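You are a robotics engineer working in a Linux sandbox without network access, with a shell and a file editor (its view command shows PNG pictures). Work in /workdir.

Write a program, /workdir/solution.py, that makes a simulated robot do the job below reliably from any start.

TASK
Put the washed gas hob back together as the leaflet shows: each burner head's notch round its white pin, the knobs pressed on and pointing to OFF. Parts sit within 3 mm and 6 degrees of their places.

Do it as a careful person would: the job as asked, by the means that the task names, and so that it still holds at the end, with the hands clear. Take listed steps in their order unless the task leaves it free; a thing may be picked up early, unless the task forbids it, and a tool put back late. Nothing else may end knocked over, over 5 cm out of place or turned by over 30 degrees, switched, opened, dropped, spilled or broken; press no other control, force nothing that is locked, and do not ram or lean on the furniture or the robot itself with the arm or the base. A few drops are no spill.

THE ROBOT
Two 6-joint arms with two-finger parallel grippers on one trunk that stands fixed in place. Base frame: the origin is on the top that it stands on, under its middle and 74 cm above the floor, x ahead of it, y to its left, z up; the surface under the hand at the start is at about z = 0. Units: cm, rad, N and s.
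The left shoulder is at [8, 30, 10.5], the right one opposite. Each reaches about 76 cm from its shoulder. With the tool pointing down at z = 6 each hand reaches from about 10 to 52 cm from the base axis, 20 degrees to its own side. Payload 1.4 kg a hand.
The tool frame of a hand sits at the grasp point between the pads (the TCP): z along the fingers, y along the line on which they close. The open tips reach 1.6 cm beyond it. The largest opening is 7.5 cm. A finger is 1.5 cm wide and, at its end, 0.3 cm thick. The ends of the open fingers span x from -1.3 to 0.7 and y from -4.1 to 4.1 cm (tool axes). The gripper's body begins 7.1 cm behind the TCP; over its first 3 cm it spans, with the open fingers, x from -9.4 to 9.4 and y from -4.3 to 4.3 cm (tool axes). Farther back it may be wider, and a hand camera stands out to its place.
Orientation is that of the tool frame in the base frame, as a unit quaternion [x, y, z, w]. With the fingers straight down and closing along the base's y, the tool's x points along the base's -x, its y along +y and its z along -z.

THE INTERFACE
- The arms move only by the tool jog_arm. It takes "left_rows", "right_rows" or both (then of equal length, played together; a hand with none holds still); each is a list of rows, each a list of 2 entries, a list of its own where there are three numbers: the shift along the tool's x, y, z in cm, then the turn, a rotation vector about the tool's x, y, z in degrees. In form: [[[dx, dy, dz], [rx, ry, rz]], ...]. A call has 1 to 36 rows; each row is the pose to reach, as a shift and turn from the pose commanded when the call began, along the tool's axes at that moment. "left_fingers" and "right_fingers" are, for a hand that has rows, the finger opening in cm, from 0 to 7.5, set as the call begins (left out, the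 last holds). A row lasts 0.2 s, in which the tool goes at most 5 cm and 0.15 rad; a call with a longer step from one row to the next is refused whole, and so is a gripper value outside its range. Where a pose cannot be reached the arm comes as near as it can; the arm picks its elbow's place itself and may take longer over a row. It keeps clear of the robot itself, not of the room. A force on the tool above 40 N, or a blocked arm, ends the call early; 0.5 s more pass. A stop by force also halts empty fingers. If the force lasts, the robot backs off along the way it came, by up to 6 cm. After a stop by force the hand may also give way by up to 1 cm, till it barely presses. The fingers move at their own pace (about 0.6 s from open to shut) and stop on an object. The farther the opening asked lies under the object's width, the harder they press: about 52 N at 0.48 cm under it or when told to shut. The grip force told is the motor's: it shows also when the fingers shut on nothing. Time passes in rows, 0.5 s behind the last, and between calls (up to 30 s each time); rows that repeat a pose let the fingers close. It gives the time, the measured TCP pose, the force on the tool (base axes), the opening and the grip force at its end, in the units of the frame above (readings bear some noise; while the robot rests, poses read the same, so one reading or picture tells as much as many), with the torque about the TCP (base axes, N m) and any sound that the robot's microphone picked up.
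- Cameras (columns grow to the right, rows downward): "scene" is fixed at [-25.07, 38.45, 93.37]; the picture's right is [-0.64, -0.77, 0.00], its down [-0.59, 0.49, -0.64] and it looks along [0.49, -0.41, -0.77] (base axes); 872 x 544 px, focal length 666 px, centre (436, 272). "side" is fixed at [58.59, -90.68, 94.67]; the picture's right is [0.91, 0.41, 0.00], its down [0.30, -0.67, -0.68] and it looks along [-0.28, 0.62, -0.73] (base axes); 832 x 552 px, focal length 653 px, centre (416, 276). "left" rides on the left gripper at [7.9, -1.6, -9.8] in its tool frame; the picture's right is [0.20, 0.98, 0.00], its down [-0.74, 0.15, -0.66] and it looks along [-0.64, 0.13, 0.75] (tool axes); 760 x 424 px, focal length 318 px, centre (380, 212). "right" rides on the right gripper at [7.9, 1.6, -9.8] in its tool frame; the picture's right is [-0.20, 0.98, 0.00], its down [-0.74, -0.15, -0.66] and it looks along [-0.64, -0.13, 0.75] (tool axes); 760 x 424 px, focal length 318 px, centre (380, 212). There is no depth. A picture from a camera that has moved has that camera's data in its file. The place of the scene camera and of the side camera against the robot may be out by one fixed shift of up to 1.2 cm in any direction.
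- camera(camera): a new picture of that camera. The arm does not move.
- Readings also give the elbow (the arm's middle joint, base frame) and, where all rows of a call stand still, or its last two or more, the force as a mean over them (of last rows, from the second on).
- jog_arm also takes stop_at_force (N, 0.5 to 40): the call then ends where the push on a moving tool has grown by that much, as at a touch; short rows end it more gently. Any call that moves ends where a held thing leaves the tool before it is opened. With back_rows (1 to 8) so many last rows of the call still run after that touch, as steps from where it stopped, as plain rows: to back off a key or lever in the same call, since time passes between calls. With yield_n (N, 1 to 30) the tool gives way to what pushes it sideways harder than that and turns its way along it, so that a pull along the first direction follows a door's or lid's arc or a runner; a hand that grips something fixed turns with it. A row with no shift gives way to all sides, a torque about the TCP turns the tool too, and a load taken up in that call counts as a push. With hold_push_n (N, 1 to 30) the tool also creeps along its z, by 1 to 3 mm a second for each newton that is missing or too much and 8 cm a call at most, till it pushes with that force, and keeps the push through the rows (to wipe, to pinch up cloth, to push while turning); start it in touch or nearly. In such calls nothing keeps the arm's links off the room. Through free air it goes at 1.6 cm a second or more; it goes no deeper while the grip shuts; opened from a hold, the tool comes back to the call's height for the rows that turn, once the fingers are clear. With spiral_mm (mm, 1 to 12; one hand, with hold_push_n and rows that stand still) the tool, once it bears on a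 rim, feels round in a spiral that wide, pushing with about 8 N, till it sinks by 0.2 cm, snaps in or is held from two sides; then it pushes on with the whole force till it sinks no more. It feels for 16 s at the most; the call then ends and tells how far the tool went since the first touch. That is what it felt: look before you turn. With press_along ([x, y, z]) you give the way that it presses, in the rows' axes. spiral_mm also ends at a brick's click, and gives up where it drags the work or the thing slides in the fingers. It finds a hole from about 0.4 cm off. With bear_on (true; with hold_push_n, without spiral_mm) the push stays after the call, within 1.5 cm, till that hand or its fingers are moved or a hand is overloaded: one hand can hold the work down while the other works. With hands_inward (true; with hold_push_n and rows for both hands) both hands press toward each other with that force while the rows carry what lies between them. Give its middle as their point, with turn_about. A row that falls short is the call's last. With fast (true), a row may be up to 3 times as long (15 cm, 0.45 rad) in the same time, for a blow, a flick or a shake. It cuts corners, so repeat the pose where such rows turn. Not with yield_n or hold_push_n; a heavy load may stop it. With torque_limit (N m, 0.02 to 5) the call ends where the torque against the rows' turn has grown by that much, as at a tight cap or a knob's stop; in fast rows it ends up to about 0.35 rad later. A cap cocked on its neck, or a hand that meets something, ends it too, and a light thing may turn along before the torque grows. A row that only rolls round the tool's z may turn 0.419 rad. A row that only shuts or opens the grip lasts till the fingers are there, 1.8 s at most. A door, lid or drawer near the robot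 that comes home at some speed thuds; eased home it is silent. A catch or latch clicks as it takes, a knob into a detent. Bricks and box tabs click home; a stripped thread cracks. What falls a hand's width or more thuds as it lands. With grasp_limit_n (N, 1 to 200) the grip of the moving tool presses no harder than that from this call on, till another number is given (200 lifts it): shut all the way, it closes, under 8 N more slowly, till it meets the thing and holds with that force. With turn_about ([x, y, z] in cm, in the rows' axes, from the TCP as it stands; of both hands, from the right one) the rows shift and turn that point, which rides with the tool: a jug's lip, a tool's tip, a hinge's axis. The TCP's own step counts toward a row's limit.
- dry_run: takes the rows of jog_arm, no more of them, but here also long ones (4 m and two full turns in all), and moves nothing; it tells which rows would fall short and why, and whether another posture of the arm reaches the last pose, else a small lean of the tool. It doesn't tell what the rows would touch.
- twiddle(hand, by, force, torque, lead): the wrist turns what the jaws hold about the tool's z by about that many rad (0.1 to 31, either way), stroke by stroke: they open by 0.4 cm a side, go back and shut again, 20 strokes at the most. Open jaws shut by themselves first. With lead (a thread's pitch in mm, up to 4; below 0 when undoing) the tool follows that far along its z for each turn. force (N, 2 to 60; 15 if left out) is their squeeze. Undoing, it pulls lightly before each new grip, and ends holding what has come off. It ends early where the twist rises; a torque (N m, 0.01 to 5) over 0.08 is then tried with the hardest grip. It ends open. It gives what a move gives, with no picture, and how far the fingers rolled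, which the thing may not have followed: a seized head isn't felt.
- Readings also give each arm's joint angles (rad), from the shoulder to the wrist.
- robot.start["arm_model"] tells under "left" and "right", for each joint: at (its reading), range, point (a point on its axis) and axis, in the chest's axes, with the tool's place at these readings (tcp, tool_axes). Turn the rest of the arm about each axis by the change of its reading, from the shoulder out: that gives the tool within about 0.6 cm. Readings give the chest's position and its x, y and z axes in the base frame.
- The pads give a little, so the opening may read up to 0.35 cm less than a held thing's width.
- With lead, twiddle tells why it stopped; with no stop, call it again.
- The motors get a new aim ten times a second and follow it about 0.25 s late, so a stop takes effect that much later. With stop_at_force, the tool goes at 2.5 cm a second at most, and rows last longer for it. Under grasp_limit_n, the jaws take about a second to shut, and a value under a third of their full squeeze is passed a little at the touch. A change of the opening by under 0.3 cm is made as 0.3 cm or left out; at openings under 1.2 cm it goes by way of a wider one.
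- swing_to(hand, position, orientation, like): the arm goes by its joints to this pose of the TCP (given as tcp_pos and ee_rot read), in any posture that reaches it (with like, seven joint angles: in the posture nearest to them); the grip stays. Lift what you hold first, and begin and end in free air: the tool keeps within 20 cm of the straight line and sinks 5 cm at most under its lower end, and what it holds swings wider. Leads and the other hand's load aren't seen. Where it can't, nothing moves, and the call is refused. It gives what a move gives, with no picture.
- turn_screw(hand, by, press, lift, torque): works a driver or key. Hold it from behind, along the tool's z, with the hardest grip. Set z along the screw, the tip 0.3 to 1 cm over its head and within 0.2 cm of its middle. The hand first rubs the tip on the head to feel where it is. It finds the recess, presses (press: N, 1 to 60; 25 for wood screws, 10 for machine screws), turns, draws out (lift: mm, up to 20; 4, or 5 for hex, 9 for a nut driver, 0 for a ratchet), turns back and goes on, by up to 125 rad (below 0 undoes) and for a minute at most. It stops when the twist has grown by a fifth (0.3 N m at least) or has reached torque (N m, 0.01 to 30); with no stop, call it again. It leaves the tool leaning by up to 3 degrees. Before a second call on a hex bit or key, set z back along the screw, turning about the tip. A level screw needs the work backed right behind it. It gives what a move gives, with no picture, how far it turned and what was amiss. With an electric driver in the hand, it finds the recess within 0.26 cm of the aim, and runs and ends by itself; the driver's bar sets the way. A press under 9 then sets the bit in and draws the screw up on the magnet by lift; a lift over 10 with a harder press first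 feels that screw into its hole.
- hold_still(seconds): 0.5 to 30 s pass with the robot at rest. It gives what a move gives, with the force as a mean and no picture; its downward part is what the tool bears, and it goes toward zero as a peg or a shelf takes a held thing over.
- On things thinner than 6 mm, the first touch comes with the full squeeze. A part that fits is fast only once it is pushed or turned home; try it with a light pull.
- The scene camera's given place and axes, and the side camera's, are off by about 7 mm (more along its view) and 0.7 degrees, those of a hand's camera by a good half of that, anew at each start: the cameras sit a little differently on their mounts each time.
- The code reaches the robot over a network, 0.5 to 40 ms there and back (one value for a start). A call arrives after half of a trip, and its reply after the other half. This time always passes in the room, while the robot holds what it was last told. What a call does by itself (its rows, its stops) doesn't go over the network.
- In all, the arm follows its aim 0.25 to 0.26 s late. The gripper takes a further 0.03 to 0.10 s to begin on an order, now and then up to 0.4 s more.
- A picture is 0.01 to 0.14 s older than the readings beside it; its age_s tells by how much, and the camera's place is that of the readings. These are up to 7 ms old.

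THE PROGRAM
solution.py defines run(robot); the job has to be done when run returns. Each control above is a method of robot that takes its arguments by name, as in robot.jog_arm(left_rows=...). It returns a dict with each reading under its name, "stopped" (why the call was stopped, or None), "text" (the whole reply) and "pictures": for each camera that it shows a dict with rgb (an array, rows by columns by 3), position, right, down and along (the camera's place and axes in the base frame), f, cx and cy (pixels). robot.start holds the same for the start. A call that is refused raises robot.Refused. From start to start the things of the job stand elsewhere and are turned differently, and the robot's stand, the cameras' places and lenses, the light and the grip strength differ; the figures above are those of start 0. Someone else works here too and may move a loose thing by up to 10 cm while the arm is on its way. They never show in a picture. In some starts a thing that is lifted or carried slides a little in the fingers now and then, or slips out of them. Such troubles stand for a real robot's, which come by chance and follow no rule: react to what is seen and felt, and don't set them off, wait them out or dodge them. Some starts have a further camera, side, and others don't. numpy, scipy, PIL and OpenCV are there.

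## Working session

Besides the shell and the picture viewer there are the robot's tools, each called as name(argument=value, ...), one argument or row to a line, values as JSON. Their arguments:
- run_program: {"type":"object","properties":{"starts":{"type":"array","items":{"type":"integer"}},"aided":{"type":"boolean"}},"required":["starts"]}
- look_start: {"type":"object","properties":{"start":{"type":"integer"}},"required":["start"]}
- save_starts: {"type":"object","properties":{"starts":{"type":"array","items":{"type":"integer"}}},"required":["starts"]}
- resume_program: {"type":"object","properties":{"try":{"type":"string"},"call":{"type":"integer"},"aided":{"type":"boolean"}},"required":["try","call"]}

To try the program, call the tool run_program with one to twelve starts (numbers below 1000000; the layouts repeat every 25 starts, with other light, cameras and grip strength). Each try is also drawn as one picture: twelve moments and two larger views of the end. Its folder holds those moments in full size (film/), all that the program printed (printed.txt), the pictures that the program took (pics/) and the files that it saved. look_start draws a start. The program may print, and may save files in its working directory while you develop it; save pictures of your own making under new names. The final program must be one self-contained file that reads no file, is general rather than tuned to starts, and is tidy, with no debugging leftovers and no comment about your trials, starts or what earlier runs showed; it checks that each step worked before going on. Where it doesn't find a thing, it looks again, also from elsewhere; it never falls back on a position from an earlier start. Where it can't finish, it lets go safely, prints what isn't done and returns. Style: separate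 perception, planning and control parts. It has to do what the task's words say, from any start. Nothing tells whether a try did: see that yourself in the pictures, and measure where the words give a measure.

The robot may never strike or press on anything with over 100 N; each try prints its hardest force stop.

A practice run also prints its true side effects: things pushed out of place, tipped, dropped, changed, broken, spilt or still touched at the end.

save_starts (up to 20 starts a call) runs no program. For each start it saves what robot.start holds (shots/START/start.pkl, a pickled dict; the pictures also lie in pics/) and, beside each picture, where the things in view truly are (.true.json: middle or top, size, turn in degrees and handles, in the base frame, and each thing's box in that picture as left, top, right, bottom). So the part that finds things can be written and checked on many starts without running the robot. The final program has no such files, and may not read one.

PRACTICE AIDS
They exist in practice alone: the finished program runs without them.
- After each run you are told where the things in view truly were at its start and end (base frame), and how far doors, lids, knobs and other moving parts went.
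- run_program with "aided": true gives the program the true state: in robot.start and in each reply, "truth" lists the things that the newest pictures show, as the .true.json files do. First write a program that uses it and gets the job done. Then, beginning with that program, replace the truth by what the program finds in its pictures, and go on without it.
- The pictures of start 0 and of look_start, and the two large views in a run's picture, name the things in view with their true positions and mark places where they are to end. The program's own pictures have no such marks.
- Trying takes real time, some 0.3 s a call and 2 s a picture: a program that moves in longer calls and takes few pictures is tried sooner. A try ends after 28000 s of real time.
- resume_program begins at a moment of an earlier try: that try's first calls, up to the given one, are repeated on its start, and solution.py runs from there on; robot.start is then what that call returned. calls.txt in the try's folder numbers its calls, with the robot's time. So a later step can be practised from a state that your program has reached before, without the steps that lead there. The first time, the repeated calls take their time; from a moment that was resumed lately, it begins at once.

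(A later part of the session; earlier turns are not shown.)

```bash
cd /workdir/dev; cat p5_map.py
```

```text
# ======================================================================================
# Perception: where the things are, and how the cameras and arms err
# ======================================================================================


class Estimate:
    """A Kalman filter. Each owner (a thing, an arm or a fixed camera) has some numbers in it."""

    def __init__(self):
        self.mean, self.covariance, self.owners = np.zeros(0), np.zeros((0, 0)), []

    def index(self, owner):
        return np.flatnonzero([other == owner for other in self.owners])

    def of(self, owner):
        return self.mean[self.index(owner)]

    def forget(self, owner):
        keep = np.array([other != owner for other in self.owners], bool)
        self.mean, self.covariance = self.mean[keep], self.covariance[np.ix_(keep, keep)]
        self.owners = [other for other in self.owners if other != owner]

    def enter(self, owner, mean, spread):
        self.forget(owner)
        self.mean = np.r_[self.mean, mean]
        self.covariance = block_diag(self.covariance, np.diag(np.square(spread)))
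        self.owners += [owner] * len(spread)


class Thing:
    """The hob or a part. Its numbers in the estimate are its place and how it is turned from its first guess.

    A part that has gone `astray` may lie at any height and askew; any other lies flat on the table.
    """

    def __init__(self, estimate, kind, astray=False):
        self.estimate, self.kind, self.shape, self.astray = estimate, kind, kind.shape, astray
        self.axes, self.merit, self.examined = np.eye(3), 0.0, False

    def place(self, v):
        return pose(v[:3], self.axes @ turn(v[3:]))

    @property
    def pose(self):
        return self.place(self.estimate.of(self))

    @property
    def toppled(self):
        return bool(self.kind.topples) and tilt_of(self.pose) > TOPPLED

    def guess(self, T, across, yaw=rad(10), height=0.02, tilt=rad(0.2)):
        """Forgets what was known of its place: it is at T, give or take these spreads."""
        self.axes = T[:3, :3]
        self.estimate.enter(self, np.r_[T[:3, 3], 0, 0, 0],
                            [across, across, height, tilt, tilt, yaw if self.kind.period else 1e-3])
        return self

    def lies_flat(self, T):
        return abs(T[2, 3]) < 0.7 and tilt_of(T) < rad(8 if self.kind.radius < 5 else 3)

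    def near(self, T, across):
        """A part lies about at T."""
        if self.astray:
            return self.guess(T, across, height=1.2, tilt=rad(12))
        return self.guess(flat(*T[:2, 3], 0, yaw_of(T)), across, height=0.12, tilt=rad(0.3))


class Sighting:
    """A thing fitted to a view, within what the estimate allows.

    `riders` are shapes fixed to the thing, each with its pose on it; they are fitted along with it.
    Shapes `around` it are given likewise, but only hide it.
    `hiding` are shapes that may stand in the way, each with its pose in the camera's frame.
    The fit sets out from the pose `start` if there is one; if not, the thing is searched for.
    """

    GOOD = 0.74

    def __init__(self, view, thing, riders=(), around=(), hiding=(), tags=None, start=None):
        self.view, self.thing, estimate = view, thing, thing.estimate
        camera, own = estimate.index(view.owner), estimate.index(thing)
        self.index = np.r_[camera, own]
        mean = np.r_[estimate.mean[self.index], np.zeros(6)]

        def seen(v):
            return inv(view.place(v[:len(camera)]) @ from_twist(v[-6:])) @ thing.place(v[len(camera):-6])

        expected = seen(mean)
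        slopes = np.array([twist(inv(expected) @ seen(mean + h)) for h in 1e-5 * np.eye(len(mean))]).T / 1e-5
        prior = block_diag(estimate.covariance[np.ix_(self.index, self.index)], np.diag(view.wobble ** 2))
        self.slopes, self.root = slopes[:, :-6], np.linalg.cholesky(slopes @ prior @ slopes.T)
        self.doubt = np.linalg.norm(self.root[:3], 2)
        self.at = lambda x: expected @ from_twist(self.root @ x)
        group = [(thing.shape, np.eye(4))] + list(riders)
        self.targets = [self._target(member, group + list(around), list(hiding), tags) for member in group]
        if start is None:
            self.fit = self._search()
        else:
            start = inv(view.place(mean[:len(camera)])) @ start
            self.fit = Fit(self.targets, np.ones(6), np.linalg.solve(self.root, twist(inv(expected) @ start)))
        self.seen, self.score, self.shown = self.at(self.fit.x), self.fit.score, self.fit.shown
        self.surprise = norm(self.fit.x)

    def _target(self, member, group, hiding, tags):
        def others(x):
            return [(other[0], self.at(x) @ other[1]) for other in group if other is not member] + hiding

        return Target(self.view, member[0], lambda x: self.at(x) @ member[1], others, tags)

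    def _search(self):
        """Fits from the expected pose and then from others, each first shifted about in the picture."""
        draws, fits = np.random.default_rng(0).normal(0, 1.3, (12, 6)), []
        for start in np.r_[np.zeros((1, 6)), draws]:
            edges = [target.edges(start) for target in self.targets]
            if sum(len(e.at) for e in edges) < 8:
                return Fit(self.targets, np.ones(6), start, reaches=(2,)) if not fits else max(fits, key=Fit.merit)
            at = [np.concatenate([e.project(target.seen(start + h)) for target, e in zip(self.targets, edges)])
                  for h in np.r_[np.zeros((1, 6)), 0.01 * np.eye(6)]]
            moves = (np.array(at[1:]) - at[0]) / 0.01
            shifts = moves.mean(1)
            warp = np.sqrt(np.square(moves - shifts[:, None]).sum((0, 2)).mean())
            shift = best_shift(edges, max(3 * np.linalg.norm(shifts, 2), 4) + norm(start @ shifts))[0]
            start = start + shifts @ np.linalg.solve(shifts.T @ shifts + np.eye(2), shift)
            fits.append(Fit(self.targets, np.ones(6), start, (9, 6, 4, 3, 2, 2) if warp > 3 else (5, 3, 2, 2)))
            if fits[-1].score > self.GOOD or len(fits) > 2 + 2 * warp:
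                break
        return max(fits, key=Fit.merit)

    def agreement(self, *tags):
        """How well the thing's edges of these tags are borne out."""
        edges = self.fit.edges[0]
        chosen = edges.tagged(*tags)
        return edges.agreement()[chosen].sum() / (chosen.sum() + 1)

    def shows(self, *tags):
        """Whether enough of these edges should be in the picture to judge by."""
        return self.fit.edges[0].tagged(*tags).sum() > 7

    def merit(self):
        return self.score + self.agreement("mark", "notch") / 4 + self.shows("spigot") * (self.agreement("spigot") - 0.45) / 3

    def support(self):
        """Like the score, but edges that fall on one another in the picture count once."""
        edges = self.fit.edges[0]
        firm = (edges.sign != 0) | (not edges.shape.dark)
        cells = np.round(edges.at[firm] / max(3, 0.4 * self.resolution)) @ (1, 1e4)
        _, cell, counts = np.unique(cells, return_inverse=True, return_counts=True)
        return (edges.agreement()[firm] / counts[cell]).sum() / (len(counts) + 1)

    def accept(self):
        """Lets the estimate learn from this sighting."""
        estimate = self.thing.estimate
        gain = np.linalg.solve(self.root, self.slopes @ estimate.covariance[self.index]).T
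        estimate.mean = estimate.mean + gain @ self.fit.x
        estimate.covariance = estimate.covariance + gain @ (self.fit.covariance - np.eye(6)) @ gain.T

    @property
    def resolution(self):
        """Pixels to the cm."""
        return self.view.f / self.seen[2, 3]

    def tone(self):
        """The colour of the thing's top, as a share of that of its surroundings."""
        kind, around = self.thing.kind, np.linspace(0, 2 * np.pi, 40, endpoint=False)
        (radius, z), around_it = kind.face, kind.radius + (5 if self.thing.astray else 1.6)
        colours = []
        for r, height, own in ((radius, z, []), (around_it, 0, [(kind.shape, self.seen)])):
            points = apply(self.seen, np.c_[r * np.cos(around), r * np.sin(around), 0 * around + height])
            points = points[self.view.in_sight(points, own)]
            if not len(points):
                return np.ones(3)
            colours.append(np.median(self.view.read(self.view.pixels(points), self.view.rgb), axis=0) + 1)
        return colours[0] / colours[1]

    @property
    def pose(self):
        """The thing's pose as this camera has it; the arm that took the picture errs alike nearby."""
        return self.view.place(self.thing.estimate.of(self.view.owner)) @ self.seen


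class Plan:
    """A view laid flat on level planes, to search them for outlines."""

    def __init__(self, view, camera, cell, reach=85):
        self.view, self.camera, self.cell = view, camera, cell
        xs, ys = np.arange(-30, reach, 2.0), np.arange(-reach - 20, reach + 21, 2.0)
        coarse = np.stack(np.meshgrid(xs, ys, [2.0], indexing="ij"), -1)[:, :, 0]
        sight = coarse - camera[:3, 3]
        usable = view.in_sight(apply(inv(camera), coarse.reshape(-1, 3))).reshape(coarse.shape[:2])
        usable &= -sight[..., 2] > 0.28 * norm(sight)
        self.grid = np.zeros((0, 0, 2))
        if usable.any():
            low, high = coarse[usable].min(0)[:2] - 8, coarse[usable].max(0)[:2] + 8
            self.grid = np.stack(np.meshgrid(*(np.arange(a, b, cell) for a, b in zip(low, high)), indexing="ij"), -1)
            self.grid = self.grid.astype(np.float32)
            blur = 0.35 * cell * view.f / np.quantile(norm(sight[usable]), 0.2)
            self.image = cv2.GaussianBlur(np.log(view.grey + 30), (0, 0), max(blur, 0.4))

    def edges(self, z, faint):
        """Direction towards the brighter side, and strength from 0 to 1, of the edges on the plane at z."""
        points = apply(inv(self.camera), np.dstack([self.grid, np.full(self.grid.shape[:2], z)]))
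        pixels = self.view.pixels(points)
        level = cv2.GaussianBlur(self.view.read(pixels, self.image), (0, 0), 0.6)
        gx, gy = (cv2.Sobel(level, cv2.CV_32F, *d, ksize=3) / 4 for d in ((0, 1), (1, 0)))
        size = np.hypot(gx, gy) + 1e-6
        return gx / size, gy / size, np.minimum(size / faint, 1) * (self.view.inside(pixels) & (points[..., 2] > 1))

    @staticmethod
    def facing(edges, angle, signed):
        gx, gy, strength = edges
        match = gx * np.float32(np.cos(angle)) + gy * np.float32(np.sin(angle))
        match = np.square(np.square(np.square(np.maximum(match, 0) if signed else match)))
        return cv2.dilate((match * strength).astype(np.float32), cv2.getStructuringElement(cv2.MORPH_CROSS, (3, 3)))

    def fetch(self, layer, offset):
        """For each cell, the layer's value at that offset from it."""
        i, j = np.round(np.divide(offset, self.cell))
        return cv2.warpAffine(layer, np.float32([[1, 0, -j], [0, 1, -i]]), layer.shape[::-1], flags=cv2.INTER_NEAREST)

    def circles(self, circles, signed, level=0.0):
        """For each cell, how well it is the middle of circles (radius, z of near half, z of far half, bright side)."""
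        total, count = 0, 24
        away = self.grid - self.camera[:2, 3].astype(np.float32)
        for radius, near, far, bright in circles:
            edges = [self.edges(level + z, 0.2 if signed else 0.1) for z in (near, far)]
            for a in np.arange(count) * 2 * np.pi / count:
                out = np.array([np.cos(a), np.sin(a)], np.float32)
                halves = [self.fetch(self.facing(e, a + np.pi * (bright < 0), signed), radius * out) for e in edges]
                total = total + np.where(away @ out < -radius, *halves)
        return total / (count * len(circles))

    def peaks(self, scores, least, most):
        top = (scores >= cv2.dilate(scores, np.ones((11, 11), np.uint8))) & (scores > least)
        found = sorted(zip(scores[top].tolist(), self.grid[top].tolist()), reverse=True)
        return found[:most]

    def hobs(self):
        """The likeliest poses of the hob, the best first."""
        if not self.grid.size:
            return []
        edges = self.edges(HOB_TOP, 0.1)
        burners = [self.circles([*HOB.circles, (1.9 if size == "large" else 1.3, CUP_TOP, CUP_TOP, 1),
                                 (1.4 if size == "large" else 0.8, CUP_TOP, CUP_TOP, 1)], False, HOB_TOP) for size in BURNERS]
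        found = []
        for yaw in rad(np.arange(-90, 91, 2.0)):
            axes, total = turn((0, 0, yaw))[:2, :2], 0
            for k in (0, 1):
                layer = self.facing(edges, yaw + k * np.pi / 2, False)
                along = np.linspace(-0.95, 0.95, 16)[:, None] * HOB_HALF[1 - k] * axes[:, 1 - k]
                side = sum(self.fetch(layer, offset) for offset in along) / 16
                total = total + sum(self.fetch(side, sign * HOB_HALF[k] * axes[:, k]) for sign in (1, -1))
            total = total + 2 * sum(self.fetch(layer, axes @ at) for layer, at in zip(burners, BURNERS.values()))
            found += [(score, *at, yaw) for score, at in self.peaks(total, 1.0, 2)]
        distinct = []
        for _, x, y, yaw in sorted(found, reverse=True):
            if all(np.hypot(x - T[0, 3], y - T[1, 3]) + 20 * abs(yaw - yaw_of(T)) > 3 for T in distinct):
                distinct.append(flat(x, y, HOB_TOP, yaw))
        return distinct[:5]


def likely_turns(view, kind, seen, hiding=()):
    """The turns about its own axis that lay a part's details best on the picture."""
    step = rad({"head": 2, "support": 5, "knob": 10}[kind.family])
    angles = np.arange(0, kind.period - 1e-6, step)
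    scores = []
    for angle in angles:
        agreement = Edges(view, kind.shape, seen @ flat(0, 0, 0, angle), hiding, TURNED_TAGS).measure(3).agreement(1.5)
        scores.append(agreement.sum() / (len(agreement) + 3))
    scores = np.array(scores)
    peaks = np.flatnonzero((scores >= np.roll(scores, 1)) & (scores >= np.roll(scores, -1)))
    return angles[peaks[np.argsort(-scores[peaks])[:3]]]


def examine(view, thing, T, hiding):
    """Fits a part that is about at T and turned anyhow about its axis. Returns the sighting that its guess is left at."""
    kind = thing.kind
    sighting = Sighting(view, thing.near(T, 3.0), hiding=hiding, tags=ROUND_TAGS, start=T)
    if not kind.period or sighting.score < 0.3 or kind.family == "head" and sighting.resolution < SHARP:
        return sighting
    options = [sighting.pose @ flat(0, 0, 0, angle) for angle in likely_turns(view, kind, sighting.seen, hiding)]
    trials = [Sighting(view, thing.near(option, 3.0), hiding=hiding, start=option) for option in options]
    best = int(np.argmax([trial.merit() for trial in trials]))
    thing.near(options[best], 3.0)
    return trials[best]


def fallen_poses(kind, askew):
    """How a part may lie on the ground after a fall; if `askew`, also where something props it up."""
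    tilts = (0, *kind.topples) + (14, 32) * askew
    return [shifted(kind.lying(turn((0, 0, rad(heading))) @ turn((rad(tilt), 0, 0))), -0.7 * UP * (tilt in (14, 32)))
            for tilt in tilts for heading in range(0, 360, 360 if tilt % 180 == 0 else 30 if tilt > 32 else 45)]


def likely_poses(view, camera, kind, poses, reach):
    """Shifts these poses of a part by up to `reach` to where its outline best matches a view. Gives the best first."""
    bare, found = copy.copy(view), []
    bare.blockers = []
    for T in poses:
        seen = inv(camera) @ T
        edges = Edges(bare, kind.shape, seen, tags=ROUND_TAGS)
        if len(edges.at) > 0.6 * edges.total:
            shift, share = best_shift([edges], reach * view.f / seen[2, 3])
            ray = camera[:3, :3] @ view.rays(view.pixels(seen[None, :3, 3]) + shift)[0]
            found.append((share, pose(camera[:3, 3] + ray * (T - camera)[2, 3] / min(ray[2], -0.1), T[:3, :3])))
    return [T for share, T in sorted(found, key=lambda each: -each[0]) if share > 0.4]
```

```bash
cd /workdir/dev; cat p6_scene.py p8_control.py
```

```text
class HandView(View):
    """A picture of a hand's camera, which is placed by the arm's joints."""

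    def __init__(self, picture, hand):
        super().__init__(picture)
        self.owner, self.wobble = hand.side, np.r_[[0.1] * 3, [rad(0.3)] * 3]
        self.arm, self.q, self.mount, self.opening = hand.nominal, hand.q, hand.mount, hand.opening

    def place(self, errors):
        return self.arm.erring(errors).tool(self.q) @ self.mount

    def fingers(self, mount):
        return [(shape, inv(mount) @ pose((0, sign * self.opening / 2, 0))) for sign, shape in FINGERS.items()]


def fit_mount(views):
    """Where a hand's camera truly sits in the tool's frame, from the outlines of the fingers; None if they don't show."""
    told = views[0].mount

    def target(view, k):
        return Target(view.pinned(told), view.fingers(told)[k][0], lambda x: view.fingers(told @ from_twist(x))[k][1])

    targets = [target(view, k) for view in views for k in (0, 1)]
    for each in targets:
        each.view.blockers = []
    fits = [Fit(targets, [0.4] * 3 + [rad(0.3)] * 3, (*start, 0, 0, 0, 0), (10, 6, 3, 2, 2))
            for start in itertools.product((-0.4, 0, 0.4), repeat=2)]
    best = max(fits, key=lambda fit: fit.score)
    return told @ from_twist(best.x) if best.score > 0.6 else None


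def measure(view, kind, expected, across, angle, hiding=()):
    """Fits a part that is about at `expected` in the camera's frame, give or take these spreads.

    Its surroundings hide the same pieces of it wherever the fit takes it, so that it gains nothing by sinking.
    """
    pinned, hiding = view.pinned(inv(expected)), [(shape, inv(expected) @ T) for shape, T in hiding]
    turned = np.diff(kind.shape.slots[:2]) * (0, 1, -1) if kind.family == "head" else [0]
    parts = [Thing(Estimate(), kind).guess(flat(0, 0, 0, yaw), across, angle, across, angle) for yaw in turned]
    return max((Sighting(pinned, part, around=[(shape, inv(part.pose) @ T) for shape, T in hiding]) for part in parts),
               key=Sighting.merit)


def plausible(sighting, least=0.66):
    """Whether what was fitted looks like that kind of part, in outline and in colour."""
    kind, tone = sighting.thing.kind, sighting.tone()
    gleaming = kind is RING or sighting.resolution >= SHARP
    low, high = (0.42, 1.5) if kind.family == "head" else (0, 0.85 if gleaming else 0.55)
    unmarked = kind is KNOB and tilt_of(sighting.pose) < TOPPLED and sighting.agreement("mark") < 0.3
    score = min(sighting.score, sighting.support() + 0.03) if sighting.thing.astray else sighting.score
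    return (score > least and sighting.shown > 0.4 and low < tone.mean() < high and tone.max() < 1.4 * tone.min()
            and not unmarked)


class Scene:
    """All that is known of the table: the hob, the parts that lie about and the parts that are in place."""

    def __init__(self):
        self.estimate, self.hands = Estimate(), {}
        self.hob, self.loose, self.placed, self.views = None, [], [], []
        self.doubts, self.fallen = [], set()

    def add_hand(self, hand):
        self.hands[hand.side] = hand
        self.estimate.enter(hand.side, Arm.USUAL_ERRORS, Arm.ERROR_SPREADS)

    def arm(self, hand):
        return hand.nominal.erring(self.estimate.of(hand.side))

    def camera(self, view):
        return view.place(self.estimate.of(view.owner))

    def view(self, name, picture):
        if name in self.hands:
            view = HandView(picture, self.hands[name])
            view.blockers = view.fingers(view.mount) + [(PALM, inv(view.mount))]
        else:
            view = View(picture)
            view.owner = name
            if not len(self.estimate.index(name)):
                self.estimate.enter(name, np.zeros(6), [0.9, 0.9, 1.1] + [rad(0.6)] * 3)
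        world = inv(self.camera(view))
        view.blockers += [(MAST, world)]
        view.blockers += [(self.arm(hand).body(hand.q, whole=side != name), world) for side, hand in self.hands.items()]
        return view

    def keep(self, view):
        """Keeps a view, to tell later where the table is bare."""
        view.layers.clear()
        self.views = self.views[-24:] + [view]

    def things(self, without=None):
        """The shapes on the table with their poses."""
        things = [(part.shape, part.pose) for part in self.loose if part is not without]
        if self.hob and without is not self.hob:
            things += [(HOB.shape, self.hob.pose)] + [(shape, self.hob.pose @ T) for shape, T in self.placed]
        return things

    def hiding(self, view, without=None):
        """What may hide something in a view, with poses in the camera's frame."""
        world, hand = inv(self.camera(view)), self.hands.get(view.owner)
        things = [(shape, world @ T) for shape, T in self.things(without)]
        if hand and hand.load and without is not hand:
            things.append((hand.load.shape, inv(view.mount) @ hand.held))
        return things

    def find_hob(self, view):
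        for T in Plan(view, self.camera(view), 0.4).hobs():
            hob = Thing(self.estimate, HOB).guess(T, 3.0, rad(4))
            sighting = Sighting(view, hob, start=None if view.owner in self.hands else T)
            if sighting.score > 0.68 and sighting.shown > 0.4 and sighting.agreement("cup") > 0.6:
                sighting.accept()
                self.hob = hob
                return
            self.estimate.forget(hob)

    def sight_hob(self, view, hiding=()):
        """Finds the hob in a view, learning from it how that camera errs. None if it doesn't show well."""
        sighting = Sighting(view, self.hob, self.placed, hiding=self.hiding(view, self.hob) + list(hiding))
        if sighting.score < (0.45 if sighting.doubt < 0.5 else 0.58) or sighting.fit.count < 50 or sighting.surprise > 7:
            return None
        sighting.accept()
        return sighting

    def on_table(self, points):
        """Which of these points are where a loose part can lie: on the table, but not under the hob or the leaflet."""
        x, y, _ = apply(inv(self.hob.pose), points).T
        return (x > TABLE_FRONT) & (x < WALL_AT - 1) & ((x < -HOB_HALF[0] - 1) | (np.abs(y) > HOB_HALF[1] + 1))

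    def search(self, view, kinds):
        """Looks for parts of these kinds all over the table in a view, and adds them to the loose ones."""
        camera = self.camera(view)
        plan, hiding = Plan(view, camera, 0.25), self.hiding(view)[len(self.loose):]
        for kind in kinds if plan.grid.size else ():
            peaks = plan.peaks(plan.circles(kind.circles, kind.shape.dark), 0.55, 40)
            spots = np.array([(*at, kind.height / 2) for _, at in peaks]).reshape(-1, 3)
            for at in spots[self.on_table(spots) & view.in_sight(apply(inv(camera), spots), hiding)][:5]:
                part = Thing(self.estimate, kind)
                sighting = examine(view, part, flat(*at[:2]), hiding)
                self.estimate.forget(part)
                if plausible(sighting):
                    self._note(part, sighting)

    def search_astray(self, view, kind, near):
        """Looks for a part that may lie anyhow, on the table or on the hob, within two hands' widths of a place."""
        camera, hiding = self.camera(view), self.hiding(view)
        spots = np.array([(x, y, z) for x in range(-20, 21, 5) for y in range(-20, 21, 5) for z in (0, 5, 7.5)
                          if np.hypot(x, y) < 23]) + (*near[:2], 0)
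        outside = (np.abs(apply(inv(self.hob.pose), spots)[:, :2]) - HOB_HALF).max(1)
        usable = np.where(spots[:, 2] > 0, outside < 1, outside > -1) & view.in_sight(apply(inv(camera), spots + UP))
        poses = [shifted(T, spot) for spot, askew in zip(spots[usable], outside[usable] < 2 * kind.radius)
                 for T in fallen_poses(kind, askew)]
        tried = [T[:3, 3] for shape, T in self.things() if shape is kind.shape] * 4
        fresh = (T for T in likely_poses(view, camera, kind, poses, 3.6) if sum(norm(T[:3, 3] - at) < 2.5 for at in tried) < 4)
        for T in itertools.islice(fresh, 16):
            tried.append(T[:3, 3])
            part = Thing(self.estimate, kind, astray=True)
            sighting = examine(view, part, T, hiding)
            self.estimate.forget(part)
            if plausible(sighting, 0.6) and self.rests(kind, sighting.pose):
                self._note(part, sighting)

    def rests(self, kind, T):
        """Whether a part at T would lie on something, within nothing, and no more askew than it can."""
        points = apply(T, kind.shape.samples[:, :3])
        gap = min(shape.distance(place, points).min() for shape, place in self.things())
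        twins = [place for shape, place in self.things() if shape is kind.shape and norm((place - T)[:3, 3]) < 1.5]
        behind = min(shape.distance(self.hob.pose, points).min() for shape in (LEAFLET, WALL))
        steady = gap < 1.5 or np.abs(tilt_of(T) - rad([0, *kind.topples])).min() < rad(12)
        return (-1.2 < min(gap, points[:, 2].min()) < 2.2 and behind > -1.5 and steady and not twins
                and apply(inv(self.hob.pose), T[:3, 3])[0] > TABLE_FRONT)

    def _note(self, part, sighting):
        """Keeps a find, unless a better one has its place."""
        T = sighting.pose
        part.merit = sighting.score * min(1, sighting.shown / 0.8) ** 0.5 - 0.5 / sighting.resolution - 0.04 * part.astray
        part.merit -= 0.06 * sum(kind is part.kind and norm(T[:3, 3] - at) < 4 for kind, at in self.doubts)
        part.astray = part.astray and not part.lies_flat(T)
        rivals = [other for other in self.loose
                  if norm((other.pose - T)[:2, 3]) < 0.7 * (other.kind.radius + part.kind.radius)]
        if all(part.merit > other.merit for other in rivals):
            for other in rivals:
                self.remove(other)
            self.loose.append(part.near(T, 1.0))

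    def add(self, kind, T, astray=False):
        """Notes a part that the robot itself has left at T."""
        part = Thing(self.estimate, kind, astray).near(T, 1.0)
        part.merit = 1.0
        self.loose.append(part)
        return part

    def remove(self, part):
        self.loose.remove(part)
        self.estimate.forget(part)

    def dismiss(self, part):
        """Drops a find that wasn't borne out. The same find counts for less the next time."""
        self.doubts.append((part.kind, part.pose[:3, 3]))
        self.remove(part)

    def parts(self, kind, merit=0.0):
        """The finds of a kind, the surest first, but before them any that lies on the hob."""
        return sorted((part for part in self.loose if part.kind is kind and part.merit > merit),
                      key=lambda part: -part.merit - (part.pose[2, 3] > HOB_TOP - 1))

    def sight_part(self, view, part):
        """Finds a loose part from close by, where it was or near it. None if it isn't there."""
        hiding, before = self.hiding(view, part), part.pose
        sighting = Sighting(view, part, hiding=hiding) if part.examined else None
        if not (sighting and sighting.score > 0.55 and sighting.shown > 0.3 and sighting.surprise < 4.5):
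            sighting = Sighting(view, part.near(before, 1.0), hiding=hiding, tags=ROUND_TAGS)
            sighting = examine(view, part, self._likeliest(view, part, sighting.pose, hiding), hiding)
            if part.astray and part.lies_flat(sighting.pose):
                part.astray = False
                sighting = examine(view, part, sighting.pose, hiding)
            if not plausible(sighting, 0.6):
                part.near(before, 1.0)
                return None
        sighting.accept()
        part.merit = max(part.merit, sighting.score)
        part.examined |= sighting.resolution >= (SHARP if part.kind.radius < 5 else 0.7 * SHARP)
        return sighting

    def _likeliest(self, view, part, T, hiding):
        """The pose T, unless a part of this kind has had a fall and this one turns out to lie in another way."""
        kind = part.kind
        if kind not in self.fallen or not kind.topples:
            return T
        part.astray, (x, y, z) = True, apply(T, kind.waist)
        poses = [shifted(each, (x, y, z - 1 if z > 4 else 0)) for each in fallen_poses(kind, False)]
        options = [T, poses[0], poses[-1]] + likely_poses(view, self.camera(view), kind, poses[1:-1], 1.5)[:4]
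        return max((examine(view, part, option, hiding) for option in options), key=Sighting.merit).pose

    def sight_load(self, view):
        """The pose in the tool's frame of the part that the view's hand holds, or None if it isn't there."""
        hand = self.hands[view.owner]
        expected, hiding = inv(view.mount) @ hand.held, self.hiding(view, hand)
        sighting = measure(view, hand.load, expected, 0.15, rad(2.5), hiding)
        for across, angle in ((0.4, rad(4)), (0.5, rad(12))):
            if sighting.score < 0.65:
                wider = measure(view, hand.load, expected, across, angle, hiding)
                sighting = wider if wider.score > sighting.score + 0.06 else sighting
        return view.mount @ sighting.seen if sighting.score > 0.38 else None

    def is_bare(self, at, radius):
        """Whether one of the views of the table shows it bare all over this circle."""
        grid = np.stack(np.meshgrid(*[np.arange(-radius, radius, 0.4)] * 2, [0.0]), -1)[:, :, 0]
        within = norm(grid) < radius
        for view in self.views:
            points = apply(inv(self.camera(view)), grid + (*at[:2], 0))
            if view.in_sight(points[within]).mean() > 0.97 and view.f / points[..., 2].max() > 3:
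                colours = np.log(view.read(view.pixels(points), view.rgb) + 30)
                detail = cv2.GaussianBlur(colours, (0, 0), 0.8) - cv2.GaussianBlur(colours, (0, 0), 3)
                if np.abs(detail[within]).max() < 0.1 and np.ptp(np.median(colours[within], axis=0)) < 0.35:
                    return True
        return False
# ======================================================================================
# Control: one arm with soft joints
# ======================================================================================


class Mishap(Exception):
    """Something went otherwise than planned; the step can be tried again."""


class Hand:
    """Drives one arm by its joints.

    The joints are springs: to bear a load or to press, they are sent beyond the posture that they are to keep.
    Friction makes them stop some millimetres short. In fine moves the command therefore swings by DITHER, which
    keeps the joints loose and hardly moves the fingers. What they then still miss by is learned as their bias.
    """

    DITHER = np.array([13, -30, 24, -17, -12, 18]) / 1000
    STEP, TURN, FADE = 4.5, 0.145, 14

    def __init__(self, robot, side):
        self.robot, self.side, self.nominal = robot, side, Arm(robot.start, side)
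        self.heard = ""
        self.note(robot.start)
        self.told_mount = inv(self.nominal.tool(self.q)) @ View(robot.start["pictures"][side]).told
        self.mount, self.bias = self.told_mount, np.zeros(6)
        self.posture, self.aim = None, None
        self.load, self.held, self.hold = None, None, None

    def note(self, reply):
        """Takes the readings. The tool's place is given more finely than the joints, so it refines them."""
        self.q = self.nominal.joints(reply[self.side + "_joint angles"])
        self.refine(pose(reply[self.side + "_tcp_pos"], self.nominal.tool(self.q)[:3, :3]))
        self.opening = reply[self.side + "_gripper_width"]
        self.heard += str(reply.get("heard", ""))
        return reply

    def refine(self, tool):
        q = self.nominal.solve(tool)[0]
        if np.abs(q - self.q).max() < 0.03:
            self.q = q

    def picture(self):
        picture = self.robot.camera(camera=self.side)["pictures"][self.side]
        self.refine(View(picture).told @ inv(self.told_mount))
        return picture

    def aims(self, postures, push=0.0):
        """The commands that keep the joints at these postures while the load is borne, or pushed down on its seat."""
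        aims = postures + self.bias
        if self.load:
            aims = aims + self.nominal.effort(postures, self.held[:3, 3], self.load.weight - push)
        return np.clip(aims, self.nominal.low + 0.004, self.nominal.high - 0.004)

    def commanded(self):
        """The posture that the arm was last sent to. After a stop, it is sent to the one that it has."""
        if self.aim is None:
            self.posture, self.aim = self.q, self.aims(self.q)
            T = self.nominal.tool(self.aim)
            with contextlib.suppress(self.robot.Refused):
                self.note(self.robot.swing_to(hand=self.side, position=T[:3, 3].tolist(),
                                              orientation=Rotation.from_matrix(T[:3, :3]).as_quat().tolist(),
                                              like=self.nominal.reading(self.aim).tolist()))
        return self.posture

    def _strides(self, postures):
        """How many rows each step between the postures takes at full speed."""
        T = self.nominal.tool(postures)
        turned = Rotation.from_matrix(np.swapaxes(T[:-1, :3, :3], 1, 2) @ T[1:, :3, :3]).magnitude()
        return np.maximum(norm(np.diff(T[:, :3, 3], axis=0)) / self.STEP, turned / self.TURN) + 1e-9

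    def _rows(self, aims):
        """The aims as rows. Their turns go on past a half turn rather than jump."""
        rows, turned = [], np.zeros(3)
        for T in inv(self.nominal.tool(self.aim)) @ self.nominal.tool(aims):
            short = turn_vector(T)
            turned = min(short, short - 2 * np.pi * unit(short), key=lambda way: norm(way - turned))
            rows.append([T[:3, 3].tolist(), np.degrees(turned).tolist()])
        return {self.side + "_rows": rows}

    def play(self, postures, fingers=None, push=0.0):
        """Plays one row for each posture, or more where a step is too long for one."""
        self.commanded()
        aims = np.r_[[self.aim], self.aims(postures, push)]
        strides = self._strides(aims)
        aims = np.concatenate([np.linspace(a, b, int(n) + 2)[1:] for a, b, n in zip(aims, aims[1:], strides)])
        orders = {} if fingers is None else {self.side + "_fingers": float(fingers)}
        for chunk in np.array_split(aims, -(-len(aims) // (36 if strides.sum() < 20 else 21))):
            try:
                reply = self.note(self.robot.jog_arm(**self._rows(chunk), **orders))
                stopped = reply["stopped"] or "out of reach" in reply["text"] and "it fell short"
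            except self.robot.Refused as refusal:
                stopped = refusal
            if stopped:
                self.aim = None
                raise Mishap(f"the {self.side} arm was stopped ({stopped})")
            self.aim, orders = chunk[-1], {}
        self.posture = postures[-1]

    def follow(self, postures, speed=0.92, fingers=None):
        """Moves through the postures in straight joint moves, easing in and out."""
        legs = zip([self.commanded(), *postures], postures)
        fine = np.concatenate([np.linspace(a, b, int(np.abs(b - a).max() / 0.02) + 2) for a, b in legs])
        way = np.r_[0, np.cumsum(self._strides(fine))] / speed
        count = int(np.ceil(way[-1])) + (2 if way[-1] > 0.7 else 0)
        steps = np.minimum(1, np.minimum(np.arange(count) + 1, count - np.arange(count)) / 3 + 0.17)
        marks = np.cumsum(steps) / steps.sum() * way[-1]
        self.play(np.stack([np.interp(marks, way, column) for column in fine.T], 1), fingers)

    def allows(self, postures):
        """Asks the robot whether it would let the arm take these postures, one after the other."""
        try:
            return "fall short" not in self.robot.dry_run(**self._rows(self.aims(postures)))["text"]
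        except self.robot.Refused:
            return True

    def can_follow(self, postures):
        legs = zip([self.commanded(), *postures], postures)
        return self.allows(np.concatenate([np.linspace(a, b, 1 + 24 // len(postures))[1:] for a, b in legs]))

    def line(self, arm, goals, step):
        """Postures that take the tool from goal to goal in straight lines."""
        tools = []
        for T, goal in zip([arm.tool(self.commanded()), *goals], goals):
            way = twist(inv(T) @ goal)
            count = int(max(norm(way[:3]) / step, norm(way[3:]) / 0.04)) + 1
            tools += [T @ from_twist(way * (k + 1) / count) for k in range(count)]
        postures, stretch = arm.solve(np.array(tools))
        if stretch.min() < 0.05 or arm.room(postures).min() < -0.01:
            raise Mishap(f"the {self.side} arm can't reach there")
        return postures

    def shake(self, postures, push=0.0):
        """Plays the postures with as much dither as there is room for. It fades out at the last of them."""
        self.commanded()
        index = np.minimum(np.arange(len(postures) + self.FADE), len(postures) - 1)
        swing = np.r_[0.6, np.ones(len(postures) - 1), np.linspace(1, 0, self.FADE)] * (-1) ** np.arange(len(index))
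        samples = postures[np.linspace(0, len(postures) - 1, 6).astype(int), None]
        for dither in np.outer((1, 0.6, 0.3), self.DITHER):
            if self.allows((samples + [dither, -dither]).reshape(-1, 6)):
                break
        self.play(postures[index] + swing[:, None] * dither, push=np.broadcast_to(push, len(postures))[index])

    def glide(self, arm, *goals):
        """Moves the tool slowly and exactly through goals in free air."""
        postures = self.line(arm, goals, 0.35)
        self.shake(postures)
        self.bias = np.clip(self.bias + 0.6 * (postures[-1] - self.q), -0.025, 0.025)

    def bear_down(self, arm, goals, touch):
        """Takes the load through goals. Under the height `touch` it pushes lightly, and at the end it lets its weight rest."""
        postures = self.line(arm, goals, 0.14)
        heights = (arm.tool(postures) @ self.held)[:, 2, 3]
        push = 1.3 * np.clip((touch + 0.3 - heights) / 0.4, 0, 1)
        rest = np.linspace(1.3, self.load.weight + 1, 3 + int(self.load.weight))
        self.shake(np.r_[postures, [postures[-1]] * len(rest)], np.r_[push, rest])

    def press(self, force):
        """Pushes the load straight down with this force, or pulls it up, and eases off again. Returns what was heard."""
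        push, self.heard = force * np.r_[np.linspace(0.1, 1, 10), [1] * 4, np.linspace(0.9, 0, 8)], ""
        self.play(np.array([self.commanded()] * len(push)), push=push)
        return self.heard

    def is_holding(self):
        return self.opening > 0.4 * self.hold.width

    def grip(self, opening):
        self.play(np.array([self.commanded()] * 2), opening)
```

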